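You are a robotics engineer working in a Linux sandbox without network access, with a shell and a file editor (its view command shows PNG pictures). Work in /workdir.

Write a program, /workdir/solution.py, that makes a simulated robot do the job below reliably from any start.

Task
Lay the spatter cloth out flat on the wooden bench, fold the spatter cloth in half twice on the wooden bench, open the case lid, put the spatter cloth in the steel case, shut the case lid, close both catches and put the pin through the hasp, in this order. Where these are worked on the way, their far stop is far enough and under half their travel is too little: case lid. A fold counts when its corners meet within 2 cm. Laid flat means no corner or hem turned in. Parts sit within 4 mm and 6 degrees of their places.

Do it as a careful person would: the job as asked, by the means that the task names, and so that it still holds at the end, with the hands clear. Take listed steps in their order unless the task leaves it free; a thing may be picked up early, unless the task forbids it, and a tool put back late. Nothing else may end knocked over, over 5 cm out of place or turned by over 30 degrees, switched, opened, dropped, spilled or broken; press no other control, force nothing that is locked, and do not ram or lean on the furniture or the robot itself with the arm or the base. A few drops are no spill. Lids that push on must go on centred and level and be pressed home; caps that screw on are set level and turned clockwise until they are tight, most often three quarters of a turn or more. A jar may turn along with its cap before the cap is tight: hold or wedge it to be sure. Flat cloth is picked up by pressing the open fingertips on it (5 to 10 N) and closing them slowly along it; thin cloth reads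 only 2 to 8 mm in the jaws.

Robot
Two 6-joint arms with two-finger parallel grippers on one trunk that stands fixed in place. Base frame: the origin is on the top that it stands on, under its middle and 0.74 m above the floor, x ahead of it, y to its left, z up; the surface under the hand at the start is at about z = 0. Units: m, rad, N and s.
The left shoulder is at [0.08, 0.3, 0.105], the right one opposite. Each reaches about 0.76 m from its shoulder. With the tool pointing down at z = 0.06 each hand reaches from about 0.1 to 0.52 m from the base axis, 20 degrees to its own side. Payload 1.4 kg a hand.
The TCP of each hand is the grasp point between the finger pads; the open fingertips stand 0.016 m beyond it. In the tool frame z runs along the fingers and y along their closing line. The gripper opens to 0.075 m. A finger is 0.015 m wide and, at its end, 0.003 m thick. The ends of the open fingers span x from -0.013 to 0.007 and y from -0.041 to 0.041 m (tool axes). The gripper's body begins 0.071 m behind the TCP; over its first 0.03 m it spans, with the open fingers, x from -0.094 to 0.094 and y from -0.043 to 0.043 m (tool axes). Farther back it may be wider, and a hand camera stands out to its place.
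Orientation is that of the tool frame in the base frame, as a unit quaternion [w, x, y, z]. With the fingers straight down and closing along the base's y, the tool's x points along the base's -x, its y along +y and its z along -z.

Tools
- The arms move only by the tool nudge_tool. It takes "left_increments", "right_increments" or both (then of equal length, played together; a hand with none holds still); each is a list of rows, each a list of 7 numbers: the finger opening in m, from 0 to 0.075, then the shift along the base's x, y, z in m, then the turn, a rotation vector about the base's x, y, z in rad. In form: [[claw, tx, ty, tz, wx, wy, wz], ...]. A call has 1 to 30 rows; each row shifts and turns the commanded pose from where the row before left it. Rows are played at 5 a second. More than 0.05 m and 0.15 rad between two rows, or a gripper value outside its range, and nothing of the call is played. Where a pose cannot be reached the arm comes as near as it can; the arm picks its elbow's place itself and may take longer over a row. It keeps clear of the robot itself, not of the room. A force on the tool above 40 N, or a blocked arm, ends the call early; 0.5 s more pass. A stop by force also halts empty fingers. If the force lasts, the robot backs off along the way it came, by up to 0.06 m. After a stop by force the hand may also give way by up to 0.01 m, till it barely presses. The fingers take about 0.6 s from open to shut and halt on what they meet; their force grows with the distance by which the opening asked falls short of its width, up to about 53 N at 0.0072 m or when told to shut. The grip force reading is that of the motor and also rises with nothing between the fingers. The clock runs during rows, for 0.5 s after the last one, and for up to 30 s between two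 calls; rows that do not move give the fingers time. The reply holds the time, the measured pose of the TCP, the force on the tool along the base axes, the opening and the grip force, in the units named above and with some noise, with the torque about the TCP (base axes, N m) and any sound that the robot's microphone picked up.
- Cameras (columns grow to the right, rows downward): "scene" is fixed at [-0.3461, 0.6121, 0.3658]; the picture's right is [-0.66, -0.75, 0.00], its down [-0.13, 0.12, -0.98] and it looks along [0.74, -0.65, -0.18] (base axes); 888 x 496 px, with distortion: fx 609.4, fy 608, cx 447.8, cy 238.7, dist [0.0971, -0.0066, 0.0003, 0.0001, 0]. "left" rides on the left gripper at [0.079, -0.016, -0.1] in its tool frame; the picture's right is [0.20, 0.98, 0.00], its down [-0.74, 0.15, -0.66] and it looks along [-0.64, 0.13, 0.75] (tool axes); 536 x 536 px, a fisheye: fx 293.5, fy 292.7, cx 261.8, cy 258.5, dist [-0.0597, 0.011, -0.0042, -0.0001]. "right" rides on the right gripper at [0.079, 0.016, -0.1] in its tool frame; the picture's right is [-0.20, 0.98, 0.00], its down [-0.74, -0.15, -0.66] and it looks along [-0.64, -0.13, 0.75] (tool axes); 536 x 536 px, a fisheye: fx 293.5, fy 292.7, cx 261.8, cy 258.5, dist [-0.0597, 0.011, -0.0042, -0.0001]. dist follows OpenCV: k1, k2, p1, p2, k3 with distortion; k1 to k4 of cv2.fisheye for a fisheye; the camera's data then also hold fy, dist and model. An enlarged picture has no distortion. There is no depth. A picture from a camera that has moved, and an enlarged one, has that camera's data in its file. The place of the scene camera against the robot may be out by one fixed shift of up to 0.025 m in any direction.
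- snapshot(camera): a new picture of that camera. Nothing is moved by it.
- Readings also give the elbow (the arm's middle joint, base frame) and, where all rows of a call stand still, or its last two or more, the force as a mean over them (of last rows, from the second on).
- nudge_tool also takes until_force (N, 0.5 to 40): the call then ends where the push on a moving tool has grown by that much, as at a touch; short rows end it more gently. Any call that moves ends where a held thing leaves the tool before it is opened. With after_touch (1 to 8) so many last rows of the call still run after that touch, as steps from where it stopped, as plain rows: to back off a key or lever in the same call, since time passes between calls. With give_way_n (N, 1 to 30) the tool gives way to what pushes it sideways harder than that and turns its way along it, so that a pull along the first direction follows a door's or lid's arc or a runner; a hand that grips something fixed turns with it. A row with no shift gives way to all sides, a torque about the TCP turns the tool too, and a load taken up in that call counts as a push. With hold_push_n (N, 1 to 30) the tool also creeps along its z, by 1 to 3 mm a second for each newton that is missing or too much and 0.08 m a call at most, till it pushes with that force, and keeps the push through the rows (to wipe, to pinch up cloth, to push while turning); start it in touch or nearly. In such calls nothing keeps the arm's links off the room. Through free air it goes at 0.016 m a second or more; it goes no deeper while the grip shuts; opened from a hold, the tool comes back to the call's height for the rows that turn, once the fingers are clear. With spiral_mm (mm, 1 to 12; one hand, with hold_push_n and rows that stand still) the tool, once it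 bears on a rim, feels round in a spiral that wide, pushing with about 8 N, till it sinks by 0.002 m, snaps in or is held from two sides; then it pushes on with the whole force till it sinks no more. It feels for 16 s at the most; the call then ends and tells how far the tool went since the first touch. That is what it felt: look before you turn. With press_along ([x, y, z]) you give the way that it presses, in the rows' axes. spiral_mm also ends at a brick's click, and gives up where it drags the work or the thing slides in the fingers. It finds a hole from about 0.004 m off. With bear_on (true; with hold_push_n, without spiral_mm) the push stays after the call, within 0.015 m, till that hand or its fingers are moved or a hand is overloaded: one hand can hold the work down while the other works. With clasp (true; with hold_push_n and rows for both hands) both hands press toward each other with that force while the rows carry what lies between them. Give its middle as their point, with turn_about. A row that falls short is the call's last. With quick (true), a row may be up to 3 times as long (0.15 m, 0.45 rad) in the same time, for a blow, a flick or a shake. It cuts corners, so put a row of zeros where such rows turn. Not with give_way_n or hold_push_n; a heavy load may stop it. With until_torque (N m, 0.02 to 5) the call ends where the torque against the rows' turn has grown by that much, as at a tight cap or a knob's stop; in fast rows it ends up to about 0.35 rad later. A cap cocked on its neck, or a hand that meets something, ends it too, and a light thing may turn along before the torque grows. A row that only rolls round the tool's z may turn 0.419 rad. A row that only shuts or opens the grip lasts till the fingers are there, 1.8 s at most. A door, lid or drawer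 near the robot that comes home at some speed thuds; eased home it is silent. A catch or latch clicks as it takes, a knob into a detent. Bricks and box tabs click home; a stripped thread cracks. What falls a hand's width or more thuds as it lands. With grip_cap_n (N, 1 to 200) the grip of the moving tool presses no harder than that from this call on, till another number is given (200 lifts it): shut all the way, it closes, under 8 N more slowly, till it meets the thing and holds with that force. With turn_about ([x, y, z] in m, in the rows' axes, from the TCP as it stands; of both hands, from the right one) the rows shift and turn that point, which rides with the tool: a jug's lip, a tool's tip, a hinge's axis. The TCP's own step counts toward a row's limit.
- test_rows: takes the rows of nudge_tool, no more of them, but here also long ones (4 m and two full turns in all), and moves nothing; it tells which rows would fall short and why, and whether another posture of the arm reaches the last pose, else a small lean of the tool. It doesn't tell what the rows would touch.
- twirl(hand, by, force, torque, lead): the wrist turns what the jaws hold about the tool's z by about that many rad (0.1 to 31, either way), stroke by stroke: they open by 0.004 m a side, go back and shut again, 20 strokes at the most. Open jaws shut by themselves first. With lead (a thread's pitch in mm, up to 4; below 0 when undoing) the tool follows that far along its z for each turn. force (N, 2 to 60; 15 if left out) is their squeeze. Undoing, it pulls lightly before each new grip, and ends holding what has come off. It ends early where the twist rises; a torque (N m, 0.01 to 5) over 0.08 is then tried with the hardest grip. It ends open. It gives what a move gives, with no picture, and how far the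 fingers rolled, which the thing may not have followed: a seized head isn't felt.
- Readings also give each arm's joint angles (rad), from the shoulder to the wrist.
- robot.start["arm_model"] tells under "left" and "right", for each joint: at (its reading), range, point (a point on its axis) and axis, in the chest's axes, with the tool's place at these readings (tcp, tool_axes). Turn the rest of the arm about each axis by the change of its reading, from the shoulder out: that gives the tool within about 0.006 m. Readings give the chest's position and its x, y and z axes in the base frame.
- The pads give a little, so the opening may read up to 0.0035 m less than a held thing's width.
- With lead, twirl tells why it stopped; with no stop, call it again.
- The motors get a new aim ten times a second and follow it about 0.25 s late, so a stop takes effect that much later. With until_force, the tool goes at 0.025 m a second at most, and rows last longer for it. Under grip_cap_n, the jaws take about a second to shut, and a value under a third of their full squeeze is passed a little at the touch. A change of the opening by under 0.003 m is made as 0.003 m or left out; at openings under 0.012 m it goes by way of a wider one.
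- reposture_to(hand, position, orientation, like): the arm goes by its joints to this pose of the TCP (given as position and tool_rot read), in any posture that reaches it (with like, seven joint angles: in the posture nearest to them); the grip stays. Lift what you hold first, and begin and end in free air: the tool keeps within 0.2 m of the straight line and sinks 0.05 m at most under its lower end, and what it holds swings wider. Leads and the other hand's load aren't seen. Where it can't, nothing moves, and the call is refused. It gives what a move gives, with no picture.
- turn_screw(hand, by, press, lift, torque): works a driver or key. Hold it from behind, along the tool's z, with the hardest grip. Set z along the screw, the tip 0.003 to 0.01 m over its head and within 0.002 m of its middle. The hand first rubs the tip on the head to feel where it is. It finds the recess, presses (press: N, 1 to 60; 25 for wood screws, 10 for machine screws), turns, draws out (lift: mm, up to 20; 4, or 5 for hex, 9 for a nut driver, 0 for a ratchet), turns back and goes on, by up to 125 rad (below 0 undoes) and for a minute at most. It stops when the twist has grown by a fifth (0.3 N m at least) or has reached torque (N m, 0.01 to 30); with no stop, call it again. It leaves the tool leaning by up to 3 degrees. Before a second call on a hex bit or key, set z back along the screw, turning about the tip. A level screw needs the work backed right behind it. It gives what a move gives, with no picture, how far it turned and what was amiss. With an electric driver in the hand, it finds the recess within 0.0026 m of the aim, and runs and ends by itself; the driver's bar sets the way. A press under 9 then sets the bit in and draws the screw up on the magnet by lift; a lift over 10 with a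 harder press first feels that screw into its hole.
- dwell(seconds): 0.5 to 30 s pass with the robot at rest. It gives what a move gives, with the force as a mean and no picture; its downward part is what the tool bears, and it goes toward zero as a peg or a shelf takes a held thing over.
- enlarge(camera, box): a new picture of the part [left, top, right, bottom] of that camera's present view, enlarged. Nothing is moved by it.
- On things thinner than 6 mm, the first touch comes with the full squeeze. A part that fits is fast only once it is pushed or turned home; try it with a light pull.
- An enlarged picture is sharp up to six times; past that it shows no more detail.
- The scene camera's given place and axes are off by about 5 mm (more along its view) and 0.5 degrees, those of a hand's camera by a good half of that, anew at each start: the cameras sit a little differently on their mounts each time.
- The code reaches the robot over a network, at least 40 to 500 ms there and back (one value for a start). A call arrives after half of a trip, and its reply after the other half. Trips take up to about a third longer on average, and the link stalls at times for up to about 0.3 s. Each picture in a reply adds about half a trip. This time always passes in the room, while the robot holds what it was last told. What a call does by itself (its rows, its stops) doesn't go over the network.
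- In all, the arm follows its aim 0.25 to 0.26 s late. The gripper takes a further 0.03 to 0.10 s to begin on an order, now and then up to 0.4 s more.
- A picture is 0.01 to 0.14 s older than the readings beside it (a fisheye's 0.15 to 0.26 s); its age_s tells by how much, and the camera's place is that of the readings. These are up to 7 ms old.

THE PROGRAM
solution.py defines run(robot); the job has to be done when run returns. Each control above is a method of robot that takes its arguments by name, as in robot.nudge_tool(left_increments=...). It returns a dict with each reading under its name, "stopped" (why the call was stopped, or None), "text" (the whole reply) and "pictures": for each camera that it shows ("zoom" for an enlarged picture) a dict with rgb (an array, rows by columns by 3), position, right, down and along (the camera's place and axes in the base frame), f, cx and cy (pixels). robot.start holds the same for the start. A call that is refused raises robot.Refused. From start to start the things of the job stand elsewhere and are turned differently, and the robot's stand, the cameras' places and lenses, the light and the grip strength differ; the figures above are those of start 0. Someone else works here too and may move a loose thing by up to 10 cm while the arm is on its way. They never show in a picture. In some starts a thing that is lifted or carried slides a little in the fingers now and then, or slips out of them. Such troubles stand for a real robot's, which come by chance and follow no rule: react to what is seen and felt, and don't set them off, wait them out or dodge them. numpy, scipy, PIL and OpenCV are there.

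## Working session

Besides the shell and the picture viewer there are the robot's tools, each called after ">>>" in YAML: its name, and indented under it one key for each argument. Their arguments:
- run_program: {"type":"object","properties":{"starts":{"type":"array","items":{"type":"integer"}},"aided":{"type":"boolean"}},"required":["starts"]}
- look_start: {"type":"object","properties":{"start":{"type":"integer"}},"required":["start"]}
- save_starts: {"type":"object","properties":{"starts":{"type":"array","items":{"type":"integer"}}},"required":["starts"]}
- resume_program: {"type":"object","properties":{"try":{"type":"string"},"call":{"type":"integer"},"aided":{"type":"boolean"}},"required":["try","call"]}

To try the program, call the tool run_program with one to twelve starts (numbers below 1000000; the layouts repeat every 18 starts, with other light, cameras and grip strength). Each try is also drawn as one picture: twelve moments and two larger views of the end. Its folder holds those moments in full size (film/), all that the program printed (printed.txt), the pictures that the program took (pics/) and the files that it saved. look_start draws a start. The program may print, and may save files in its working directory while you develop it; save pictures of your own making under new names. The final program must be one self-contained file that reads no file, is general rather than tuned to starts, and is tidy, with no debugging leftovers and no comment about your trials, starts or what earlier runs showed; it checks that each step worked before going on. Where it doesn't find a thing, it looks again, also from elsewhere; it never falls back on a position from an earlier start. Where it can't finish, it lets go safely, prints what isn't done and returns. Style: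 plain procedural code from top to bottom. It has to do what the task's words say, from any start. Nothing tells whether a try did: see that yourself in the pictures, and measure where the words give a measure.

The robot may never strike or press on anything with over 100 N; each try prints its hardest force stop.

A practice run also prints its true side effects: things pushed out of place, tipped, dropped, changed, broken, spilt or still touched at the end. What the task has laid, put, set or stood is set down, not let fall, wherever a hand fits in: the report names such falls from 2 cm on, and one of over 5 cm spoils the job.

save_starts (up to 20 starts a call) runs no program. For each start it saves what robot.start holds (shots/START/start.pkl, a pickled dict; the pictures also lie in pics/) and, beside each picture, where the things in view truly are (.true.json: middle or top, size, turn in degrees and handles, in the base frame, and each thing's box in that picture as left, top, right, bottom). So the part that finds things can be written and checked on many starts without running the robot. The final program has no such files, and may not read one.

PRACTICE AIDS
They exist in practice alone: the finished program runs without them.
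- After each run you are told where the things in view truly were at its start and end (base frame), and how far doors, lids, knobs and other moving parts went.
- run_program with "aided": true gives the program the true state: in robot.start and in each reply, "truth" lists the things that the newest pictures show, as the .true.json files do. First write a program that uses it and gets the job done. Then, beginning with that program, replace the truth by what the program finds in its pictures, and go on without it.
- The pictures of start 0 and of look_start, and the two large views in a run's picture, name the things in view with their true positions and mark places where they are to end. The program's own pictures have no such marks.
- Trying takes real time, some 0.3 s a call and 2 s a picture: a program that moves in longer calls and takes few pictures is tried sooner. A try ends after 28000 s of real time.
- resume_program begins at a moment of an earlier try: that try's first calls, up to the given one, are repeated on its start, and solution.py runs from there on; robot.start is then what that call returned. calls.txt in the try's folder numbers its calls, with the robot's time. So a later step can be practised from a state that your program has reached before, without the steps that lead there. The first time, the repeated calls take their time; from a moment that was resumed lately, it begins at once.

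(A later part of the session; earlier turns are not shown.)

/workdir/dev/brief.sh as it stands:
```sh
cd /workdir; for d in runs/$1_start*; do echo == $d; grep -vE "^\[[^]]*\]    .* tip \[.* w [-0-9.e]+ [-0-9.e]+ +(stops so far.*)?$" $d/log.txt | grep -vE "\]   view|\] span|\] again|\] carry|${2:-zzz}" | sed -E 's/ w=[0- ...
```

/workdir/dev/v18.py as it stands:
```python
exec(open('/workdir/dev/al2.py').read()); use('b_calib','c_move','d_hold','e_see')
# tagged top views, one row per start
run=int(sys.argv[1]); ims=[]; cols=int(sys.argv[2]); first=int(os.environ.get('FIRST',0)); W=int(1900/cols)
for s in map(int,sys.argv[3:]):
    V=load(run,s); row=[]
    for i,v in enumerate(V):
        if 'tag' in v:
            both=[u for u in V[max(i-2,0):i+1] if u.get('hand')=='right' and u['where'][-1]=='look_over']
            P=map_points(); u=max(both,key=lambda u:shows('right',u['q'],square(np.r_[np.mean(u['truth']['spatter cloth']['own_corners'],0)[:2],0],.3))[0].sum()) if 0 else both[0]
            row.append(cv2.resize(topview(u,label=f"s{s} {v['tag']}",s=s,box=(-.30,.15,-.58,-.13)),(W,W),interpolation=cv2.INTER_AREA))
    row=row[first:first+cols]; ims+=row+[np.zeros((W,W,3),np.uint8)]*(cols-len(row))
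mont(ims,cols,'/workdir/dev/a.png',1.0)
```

View /workdir/dev/a.png

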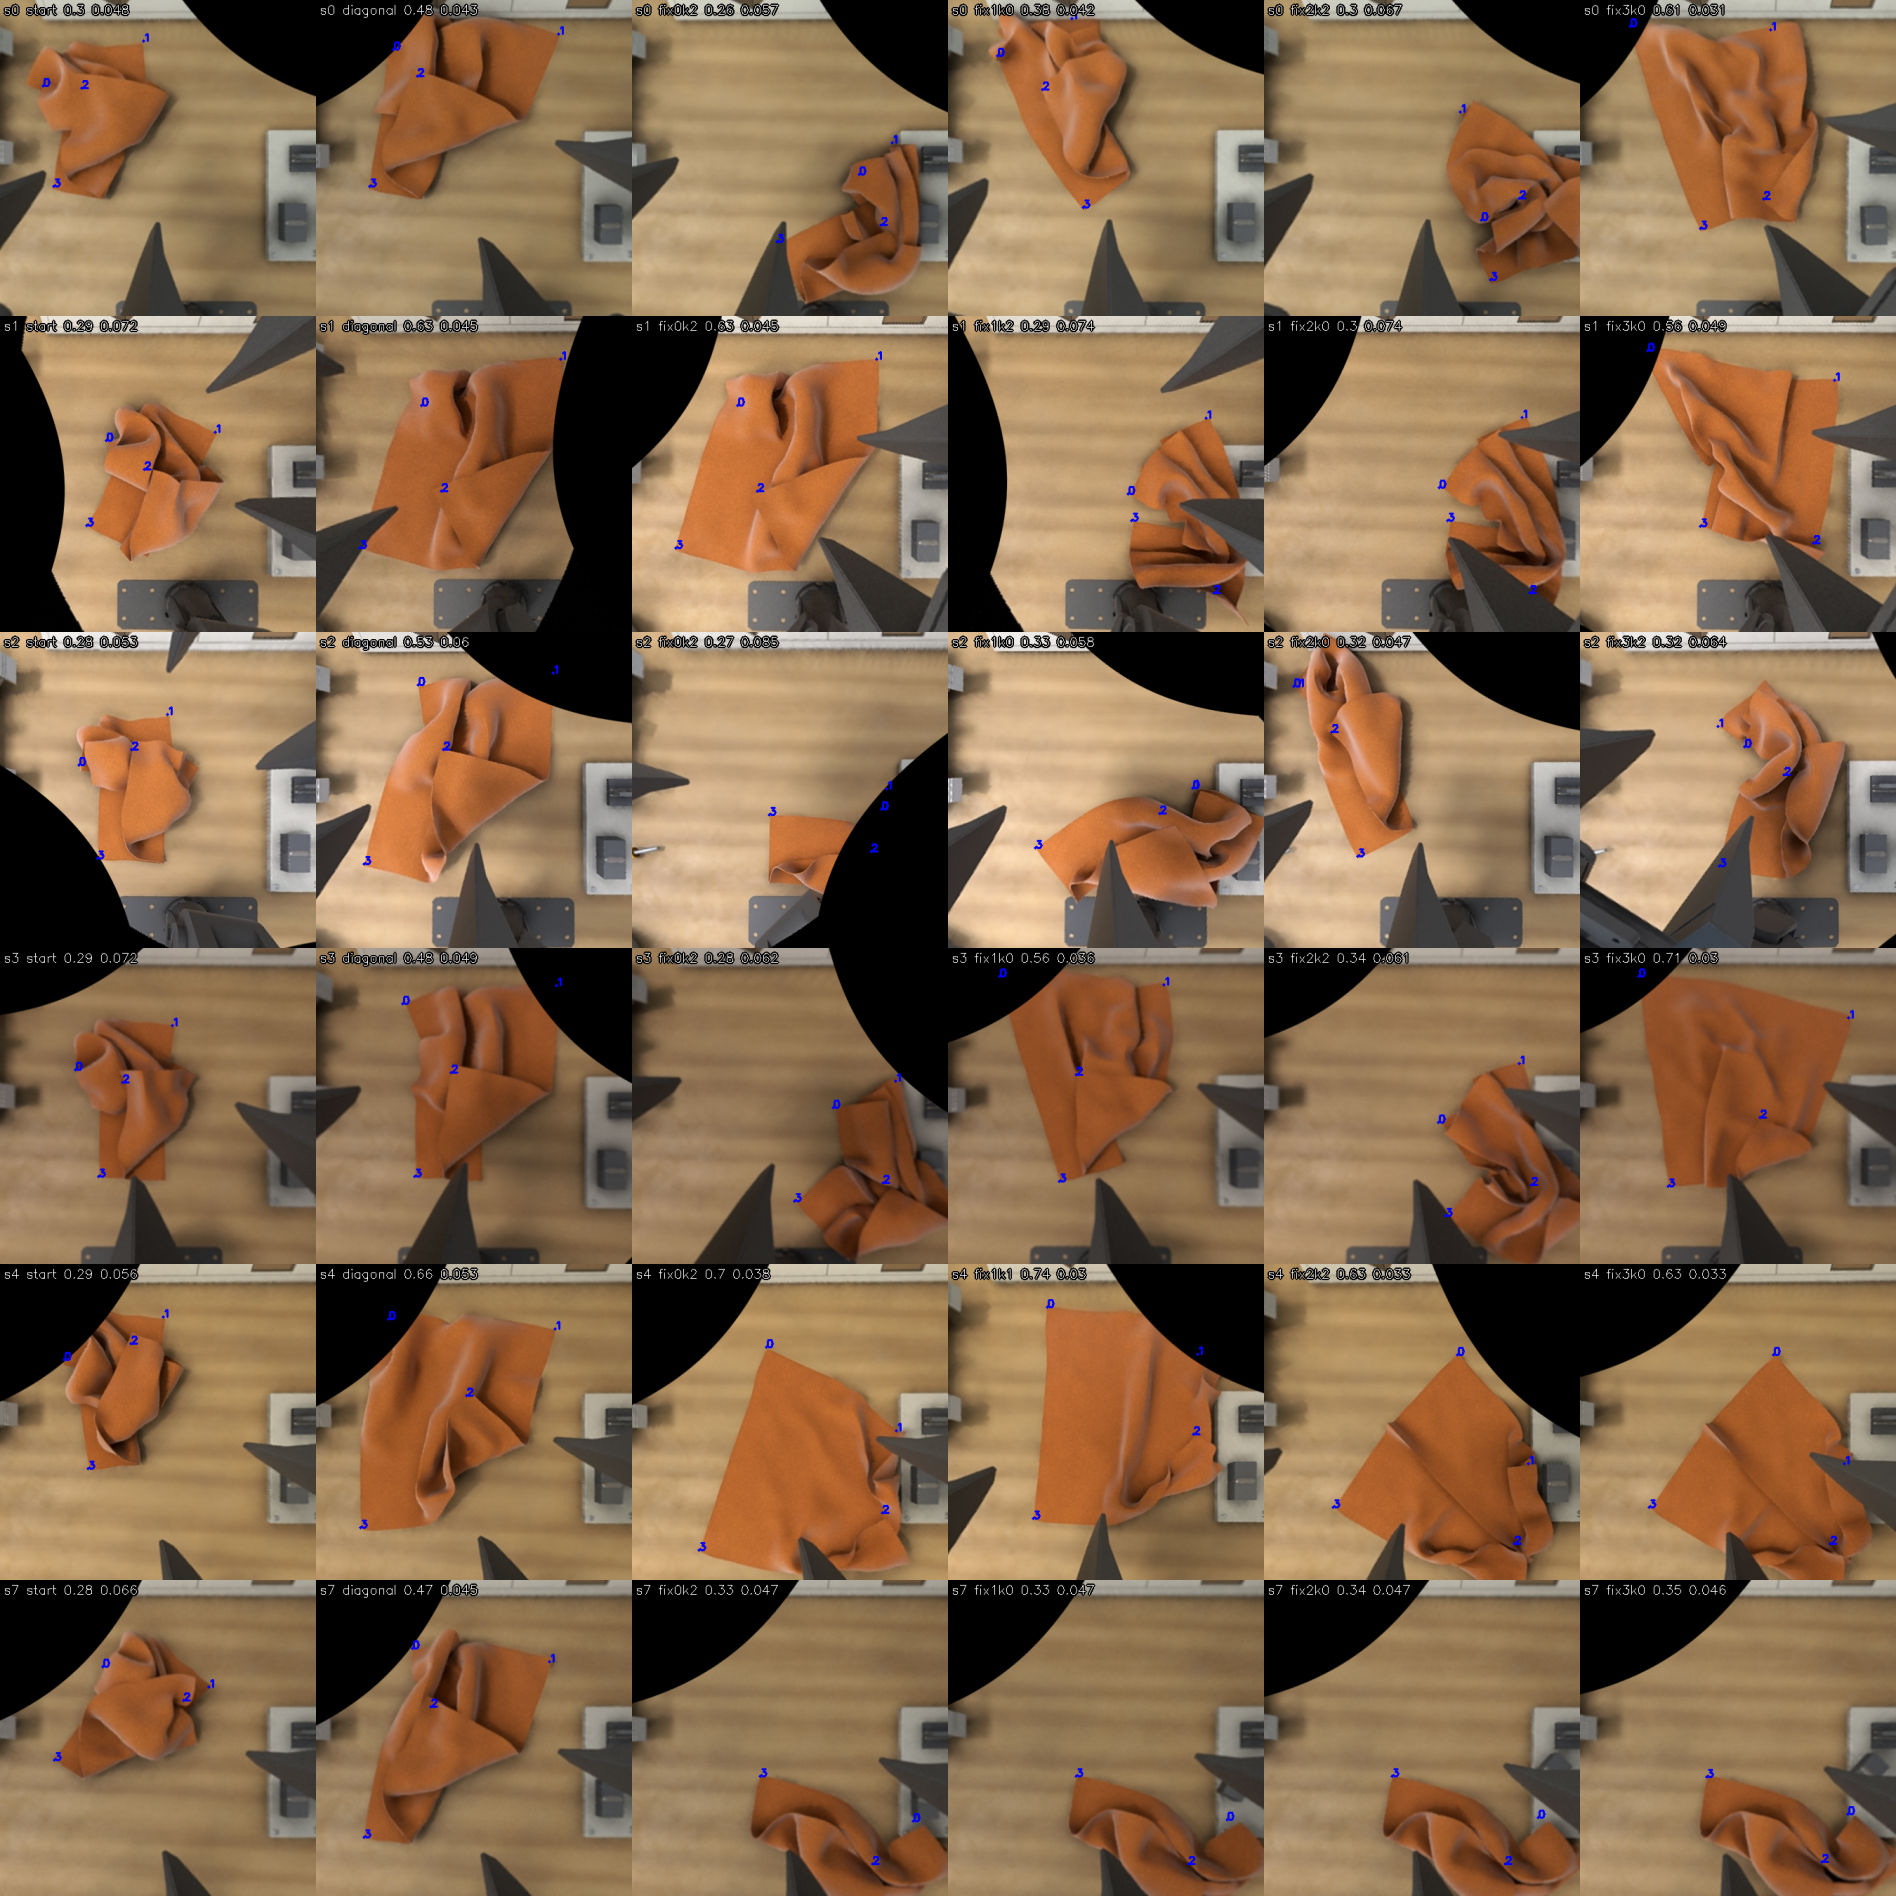

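```bash
cd /workdir; python3 dev/v18.py 17 6 8 9 10 12 13 17; for s in 0 1 2 3 4 7 8 9 10 12 13 17; do echo "== $s: $(grep -E '\] (corner|wipe|free|drag)' runs/017_start$s/log.txt | sed -E 's/^\[[^]]*\] //; s/\[.*//; s/([0-9]\.[0-9])[0-9]+/\1/g' | tr '\n' ';')"; done; grep -E "tip \[" runs/017_start4/log.txt | sed -n '8,48p' | sed -E 's/ w=[0-9]+//; s/([0-9]\.[0-9]{3})[0-9]+/\1/g; s/ w 0.*//' | cut -c1-140
```

```text
== 0: corner 3 0;corner 1 1 1.8 ;free wipe 2 0.1 ;drag 0 0.1;free wipe 2 0.1 ;drag 0 0.1;wipe 2 left 0.1 0.3 ;
== 1: corner 3 1 1.7 ;corner 1 1 2.6 ;wipe 2 left -0.0 1.5 ;free wipe 2 0.2 ;free wipe 0 0.1 ;drag 0 0.0;wipe 3 right -0.2 0.1 ;
== 2: corner 3 1 2.5 ;corner 1 1 2.2 ;free wipe 2 0.3 ;free wipe 0 50.5 ;free wipe 0 22.1 ;free wipe 2 3.6 ;wipe 0 left 0.5 2.2 ;
== 3: corner 3 1 2.5 ;corner 1 1 2.4 ;free wipe 2 0.2 ;drag 0 0.0;free wipe 2 0.2 ;drag 0 0.0;wipe 2 left 0.0 0.3 ;
== 4: corner 3 1 3.0 ;corner 1 1 2.5 ;wipe 2 left 0.1 0.8 ;drag 1 0.0;wipe 2 left 0.2 0.0 ;wipe 0 left 0.5 0.4 ;wipe 0 left 0.3 0.4 ;
== 7: corner 3 1 2.2 ;corner 1 1 2.5 ;free wipe 2 0.3 ;free wipe 0 1093 ;free wipe 0 1095 ;free wipe 0 1065 ;free wipe 0 581.6 ;
== 8: corner 3 1 1.7 ;corner 1 1 2.2 ;free wipe 2 0.3 ;drag 0 0.1;free wipe 2 0.7 ;free wipe 0 0.1 ;free wipe 0 0.1 ;
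== 9: corner 3 1 5.1 ;corner 1 1 2.3 ;wipe 2 left -0.0 0.7 ;drag 3 0.6;free wipe 3 3.3 ;drag 3 0.2;wipe 2 left 0.0 0.4 ;
== 10: corner 3 1 3.9 ;corner 1 1 2.4 ;free wipe 2 0.1 ;free wipe 0 0.5 ;free wipe 2 0.1 ;free wipe 0 0.3 ;free wipe 2 0.1 ;
== 12: corner 3 1 1.7 ;corner 1 1 2.4 ;free wipe 2 0.2 ;drag 3 2.1;free wipe 0 0.2 ;free wipe 2 0.2 ;free wipe 0 0.3 ;
== 13: corner 3 1 2.8 ;corner 1 1 2.1 ;wipe 2 left -0.0 0.7 ;free wipe 3 13.9 ;free wipe 3 1.7 ;free wipe 3 1.9 ;free wipe 3 6.5 ;
== 17: corner 3 1 2.1 ;corner 1 1 2.1 ;free wipe 2 0.4 ;drag 0 0.1;free wipe 2 0.4 ;drag 0 0.1;free wipe 2 0.8 ;
[10 t=20]     set_on/travel r 15 tip [0.056,-0.376,0.062] F [-1.5,0.2,-0.1]
[11 t=22]     set_on/go r 2 tip [0.056,-0.380,0.015] F [-1.7,-0.6,0.9]
[12 t=22]     set_on/settle r 1 tip [0.054,-0.380,0.011] F [-0.6,-0.1,0.0]
[13 t=24]     set_on/bear_down r 2 tip [0.056,-0.347,0.009] F [-0.2,-0.3,-0.2]
[14 t=24]     set_on/bear_down/settle r 1 tip [0.061,-0.346,0.008] F [-3.1,0.6,-0.2]
[15 t=25]     set_on/bear_down/shift r 1 tip [0.064,-0.346,0.001] F [1.9,-0.7,2.3]
[16 t=26]     set_on/bear_down r 3 tip [0.065,-0.346,0.000] F [0.8,-0.3,5.9]
[18 t=32]     set_on/travel l 21 tip [-0.152,-0.250,0.063] F [-1.1,3.0,-1.3]
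[19 t=33]     set_on/go l 2 tip [-0.153,-0.252,0.019] F [-0.8,0.5,2.1]
[20 t=34]     set_on/settle l 1 tip [-0.154,-0.250,0.010] F [0.0,-0.5,0.9]
[21 t=35]     set_on/bear_down l 2 tip [-0.127,-0.267,0.008] F [-1.3,3.8,-1.2]
[22 t=36]     set_on/bear_down/settle l 1 tip [-0.123,-0.268,0.010] F [-2.5,5.7,-0.8]
[23 t=37]     set_on/bear_down/shift l 1 tip [-0.122,-0.271,0.002] F [0.2,-0.7,2.1]
[24 t=38]     set_on/bear_down l 3 tip [-0.120,-0.272,0.001] F [-0.4,-1.0,3.2]
[26 t=41]     slide l 12 tip [-0.202,-0.225,-0.000] F [2.2,-2.7,6.5]
[26 t=41]     slide r 12 tip [0.049,-0.463,-0.000] F [-2.8,3.0,5.9]
[29 t=43]     lift_off/ease/shift l 2 tip [-0.223,-0.202,0.008] F [-1.1,-0.8,-0.8]
[29 t=43]     lift_off/ease/shift r 2 tip [0.043,-0.474,0.024] F [-3.2,1.1,-1.3]
[30 t=44]     lift_off/ease/settle l 1 tip [-0.209,-0.225,0.038] F [-0.8,4.0,-1.3]
[30 t=44]     lift_off/ease/settle r 1 tip [0.049,-0.467,0.028] F [-3.6,0.7,-0.8]
[31 t=45]     lift_off/ease/settle l 1 tip [-0.203,-0.226,0.031] F [-0.7,0.0,0.9]
[32 t=46]     lift_off/shift l 2 tip [-0.202,-0.224,0.066] F [-0.3,2.2,-0.6]
[32 t=46]     lift_off/shift r 2 tip [0.049,-0.466,0.068] F [-5.1,1.8,-1.7]
[33 t=51]     park/travel l 22 tip [-0.151,0.229,0.190] F [0.4,-0.9,1.2]
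[34 t=56]     peek/look_over/travel r 19 tip [-0.150,-0.379,0.168] F [0.7,-1.7,-0.8]
[36 t=60]     peek/look_over/travel r 13 tip [-0.165,-0.347,0.180] F [-1.0,-0.6,-1.4]
[38 t=63]     sweep_corner/park/travel r 4 tip [-0.154,-0.419,0.176] F [0.3,-0.1,1.8]
[39 t=68]     sweep_corner/set_on/travel l 24 tip [-0.002,-0.245,0.057] F [-1.1,2.7,-0.5]
[40 t=70]     sweep_corner/set_on/bear_down l 3 tip [0.002,-0.252,0.019] F [0.3,0.5,0.8]
[41 t=71]     sweep_corner/set_on/bear_down/settle l 1 tip [0.002,-0.250,0.004] F [1.8,-4.0,1.6]
[42 t=71]     sweep_corner/set_on/bear_down/settle l 1 tip [0.000,-0.248,0.004] F [2.0,-2.5,1.4]
[43 t=72]     sweep_corner/set_on/bear_down/settle l 1 tip [-0.001,-0.246,0.004] F [1.1,-1.5,-0.1]
[44 t=73]     sweep_corner/set_on/bear_down/settle l 1 tip [-0.002,-0.244,0.006] F [-0.4,2.1,-1.7]
[45 t=74]     sweep_corner/set_on/bear_down/shift l 1 tip [-0.000,-0.247,0.004] F [1.9,-2.1,2.2]
[46 t=75]     sweep_corner/set_on/bear_down l 3 tip [0.003,-0.252,0.002] F [-0.6,-1.0,4.4]
[47 t=80]     sweep_corner/set_on/travel r 19 tip [-0.049,-0.354,0.061] F [-0.1,0.1,0.2]
[48 t=82]     sweep_corner/set_on/bear_down r 3 tip [-0.048,-0.353,0.013] F [0.4,0.2,1.0]
[49 t=82]     sweep_corner/set_on/bear_down/settle r 1 tip [-0.050,-0.353,0.007] F [-0.2,-0.2,1.0]
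[50 t=83]     sweep_corner/set_on/bear_down/shift r 1 tip [-0.044,-0.352,0.004] F [-0.5,-0.3,2.5]
[51 t=85]     sweep_corner/set_on/bear_down r 3 tip [-0.042,-0.353,0.004] F [-0.8,-0.6,2.6]
[53 t=89]     sweep_corner/slide r 19 tip [-0.189,-0.498,0.000] F [2.2,4.3,7.8]
```

View /workdir/dev/a.png

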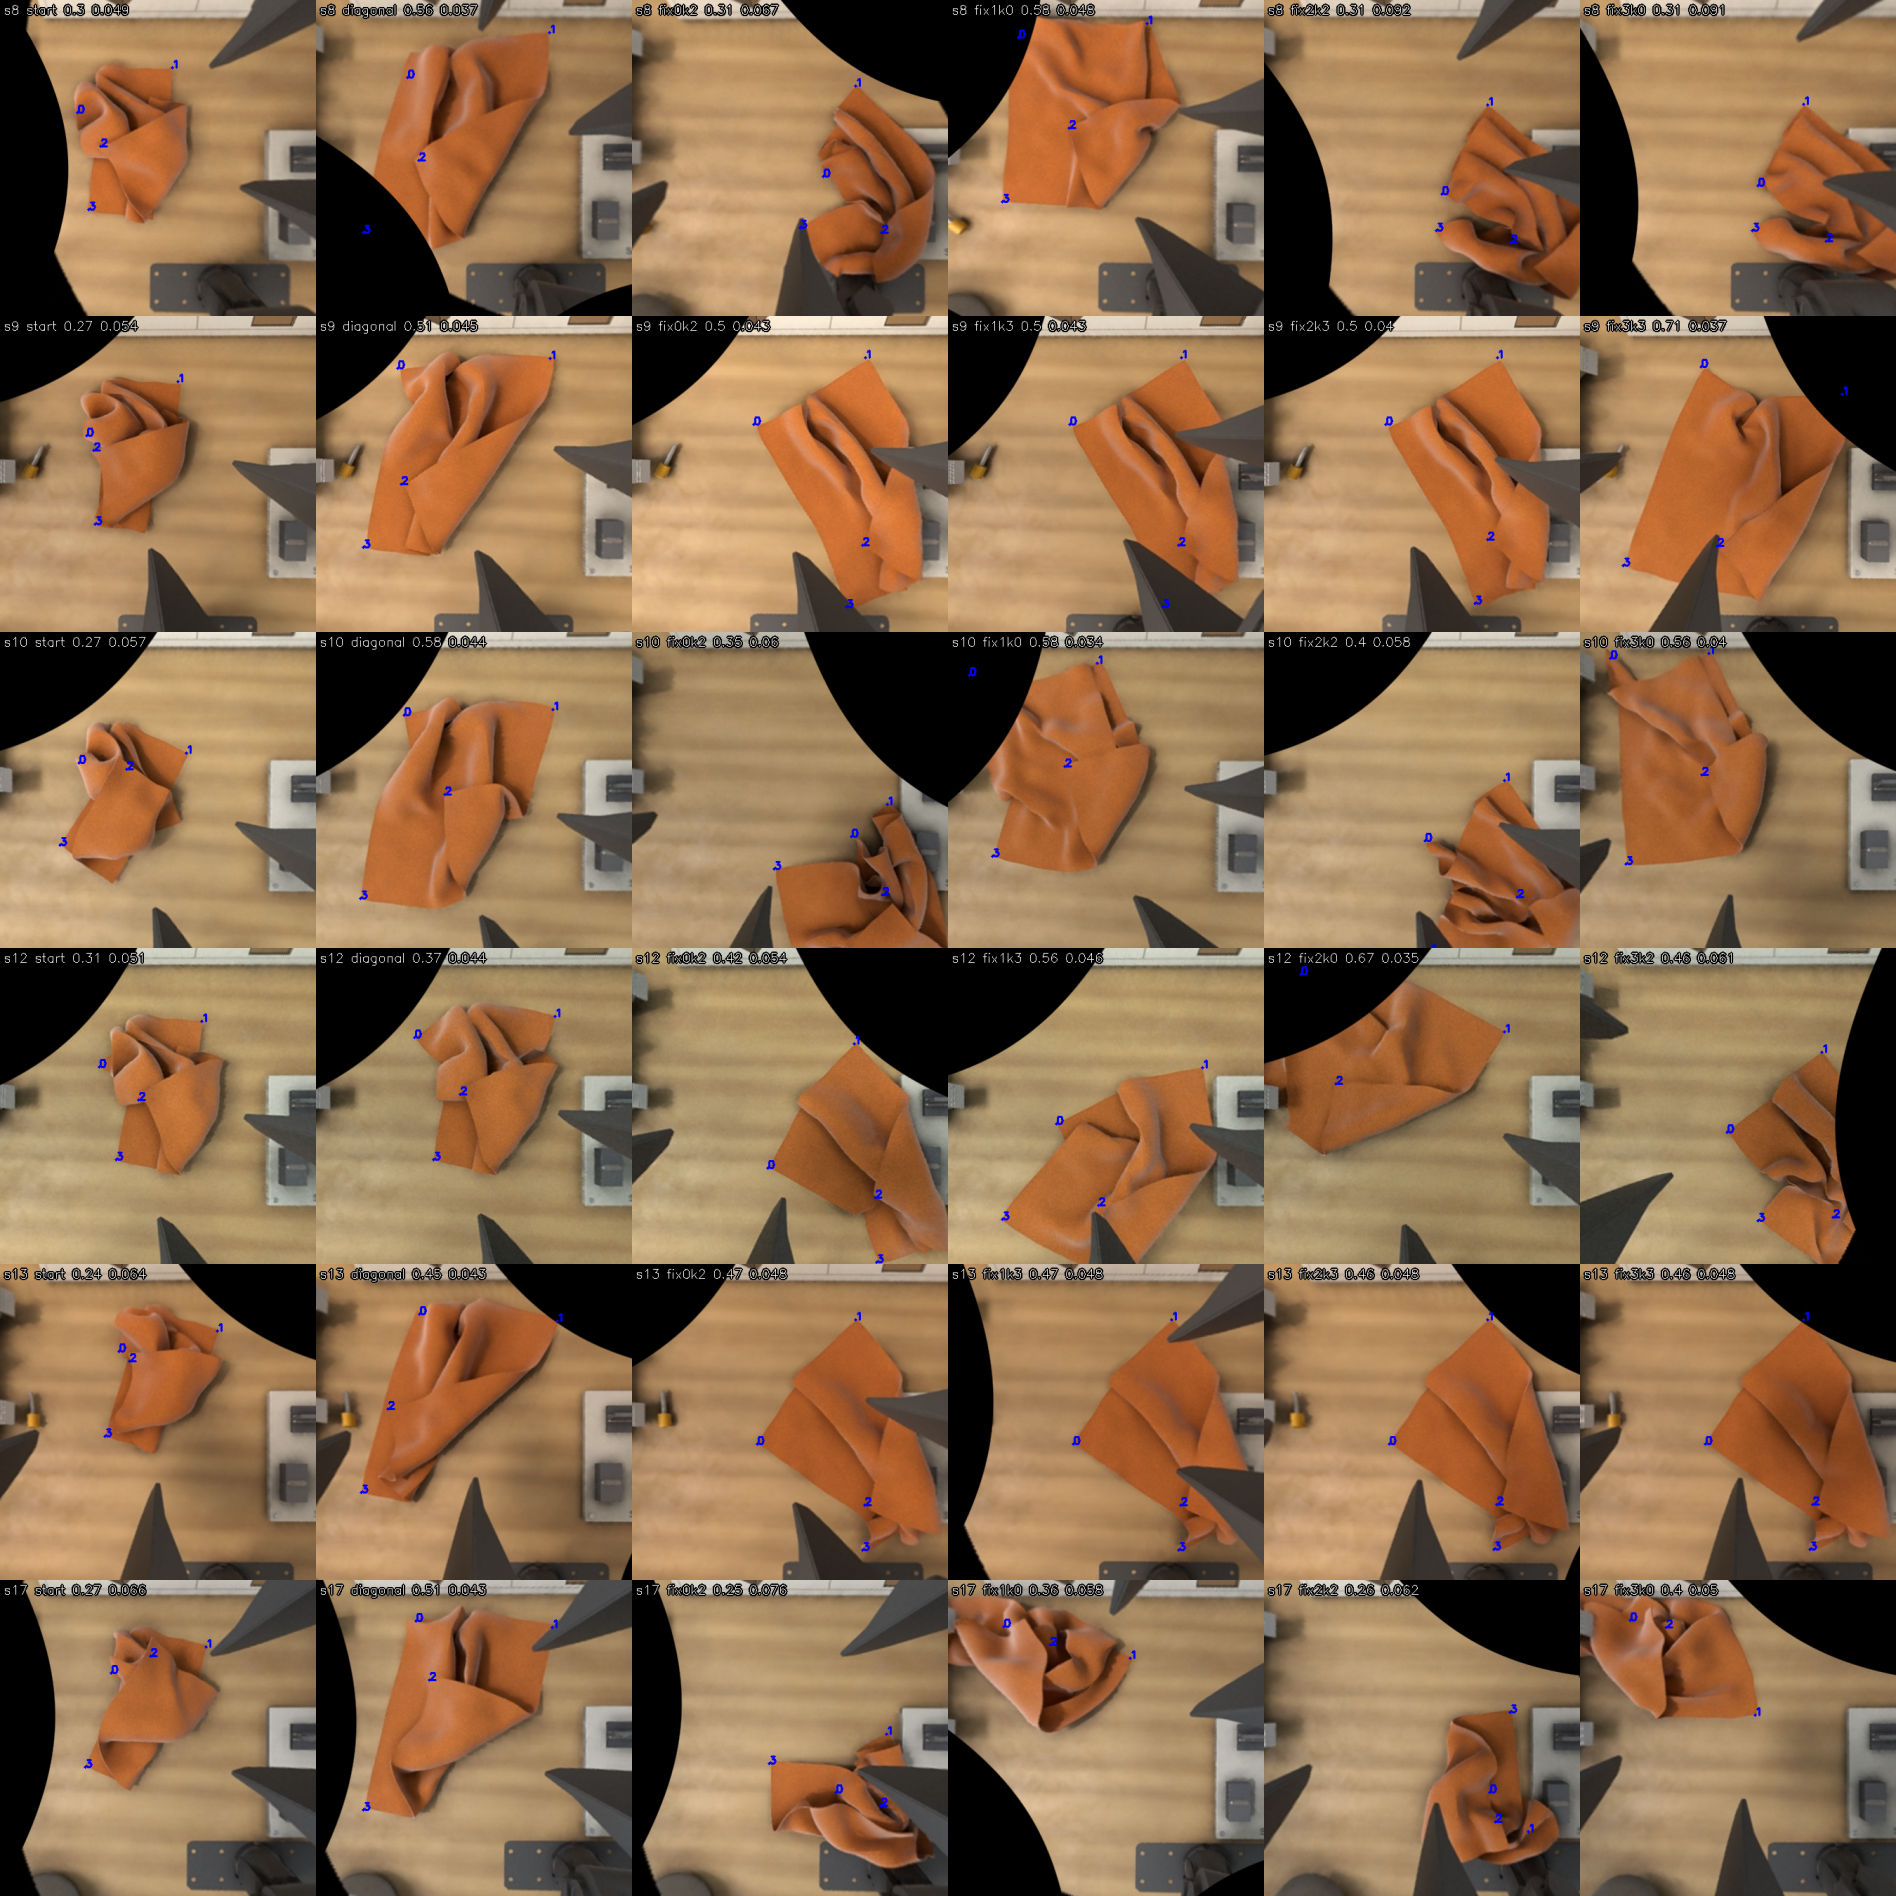

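```bash
cd /workdir; wc -l src/*.py dev/*.py | tail -40
```

```text
    36 dev/ba.py
    14 dev/body.py
    23 dev/e1.py
    29 dev/e2.py
    29 dev/e3.py
    48 dev/fake.py
    32 dev/fit.py
    27 dev/fit2.py
    26 dev/fit3.py
    29 dev/kin.py
    50 dev/lib0.py
    67 dev/lib1.py
   111 dev/lib2.py
     6 dev/mk.py
     7 dev/mk2.py
    16 dev/mont.py
     7 dev/savecal.py
    71 dev/sfm.py
    19 dev/t1.py
    10 dev/t10.py
    37 dev/t2.py
    21 dev/t3.py
    41 dev/t4.py
    12 dev/t5.py
    12 dev/t6.py
     7 dev/t7.py
    12 dev/t8.py
     9 dev/t9.py
    61 dev/tie.py
    12 dev/v15.py
    12 dev/v15b.py
    12 dev/v15c.py
    14 dev/v15d.py
    20 dev/v16.py
     8 dev/v17.py
    12 dev/v18.py
    21 dev/vc.py
    36 dev/vis0.py
    11 dev/vv.py
  2523 total
```

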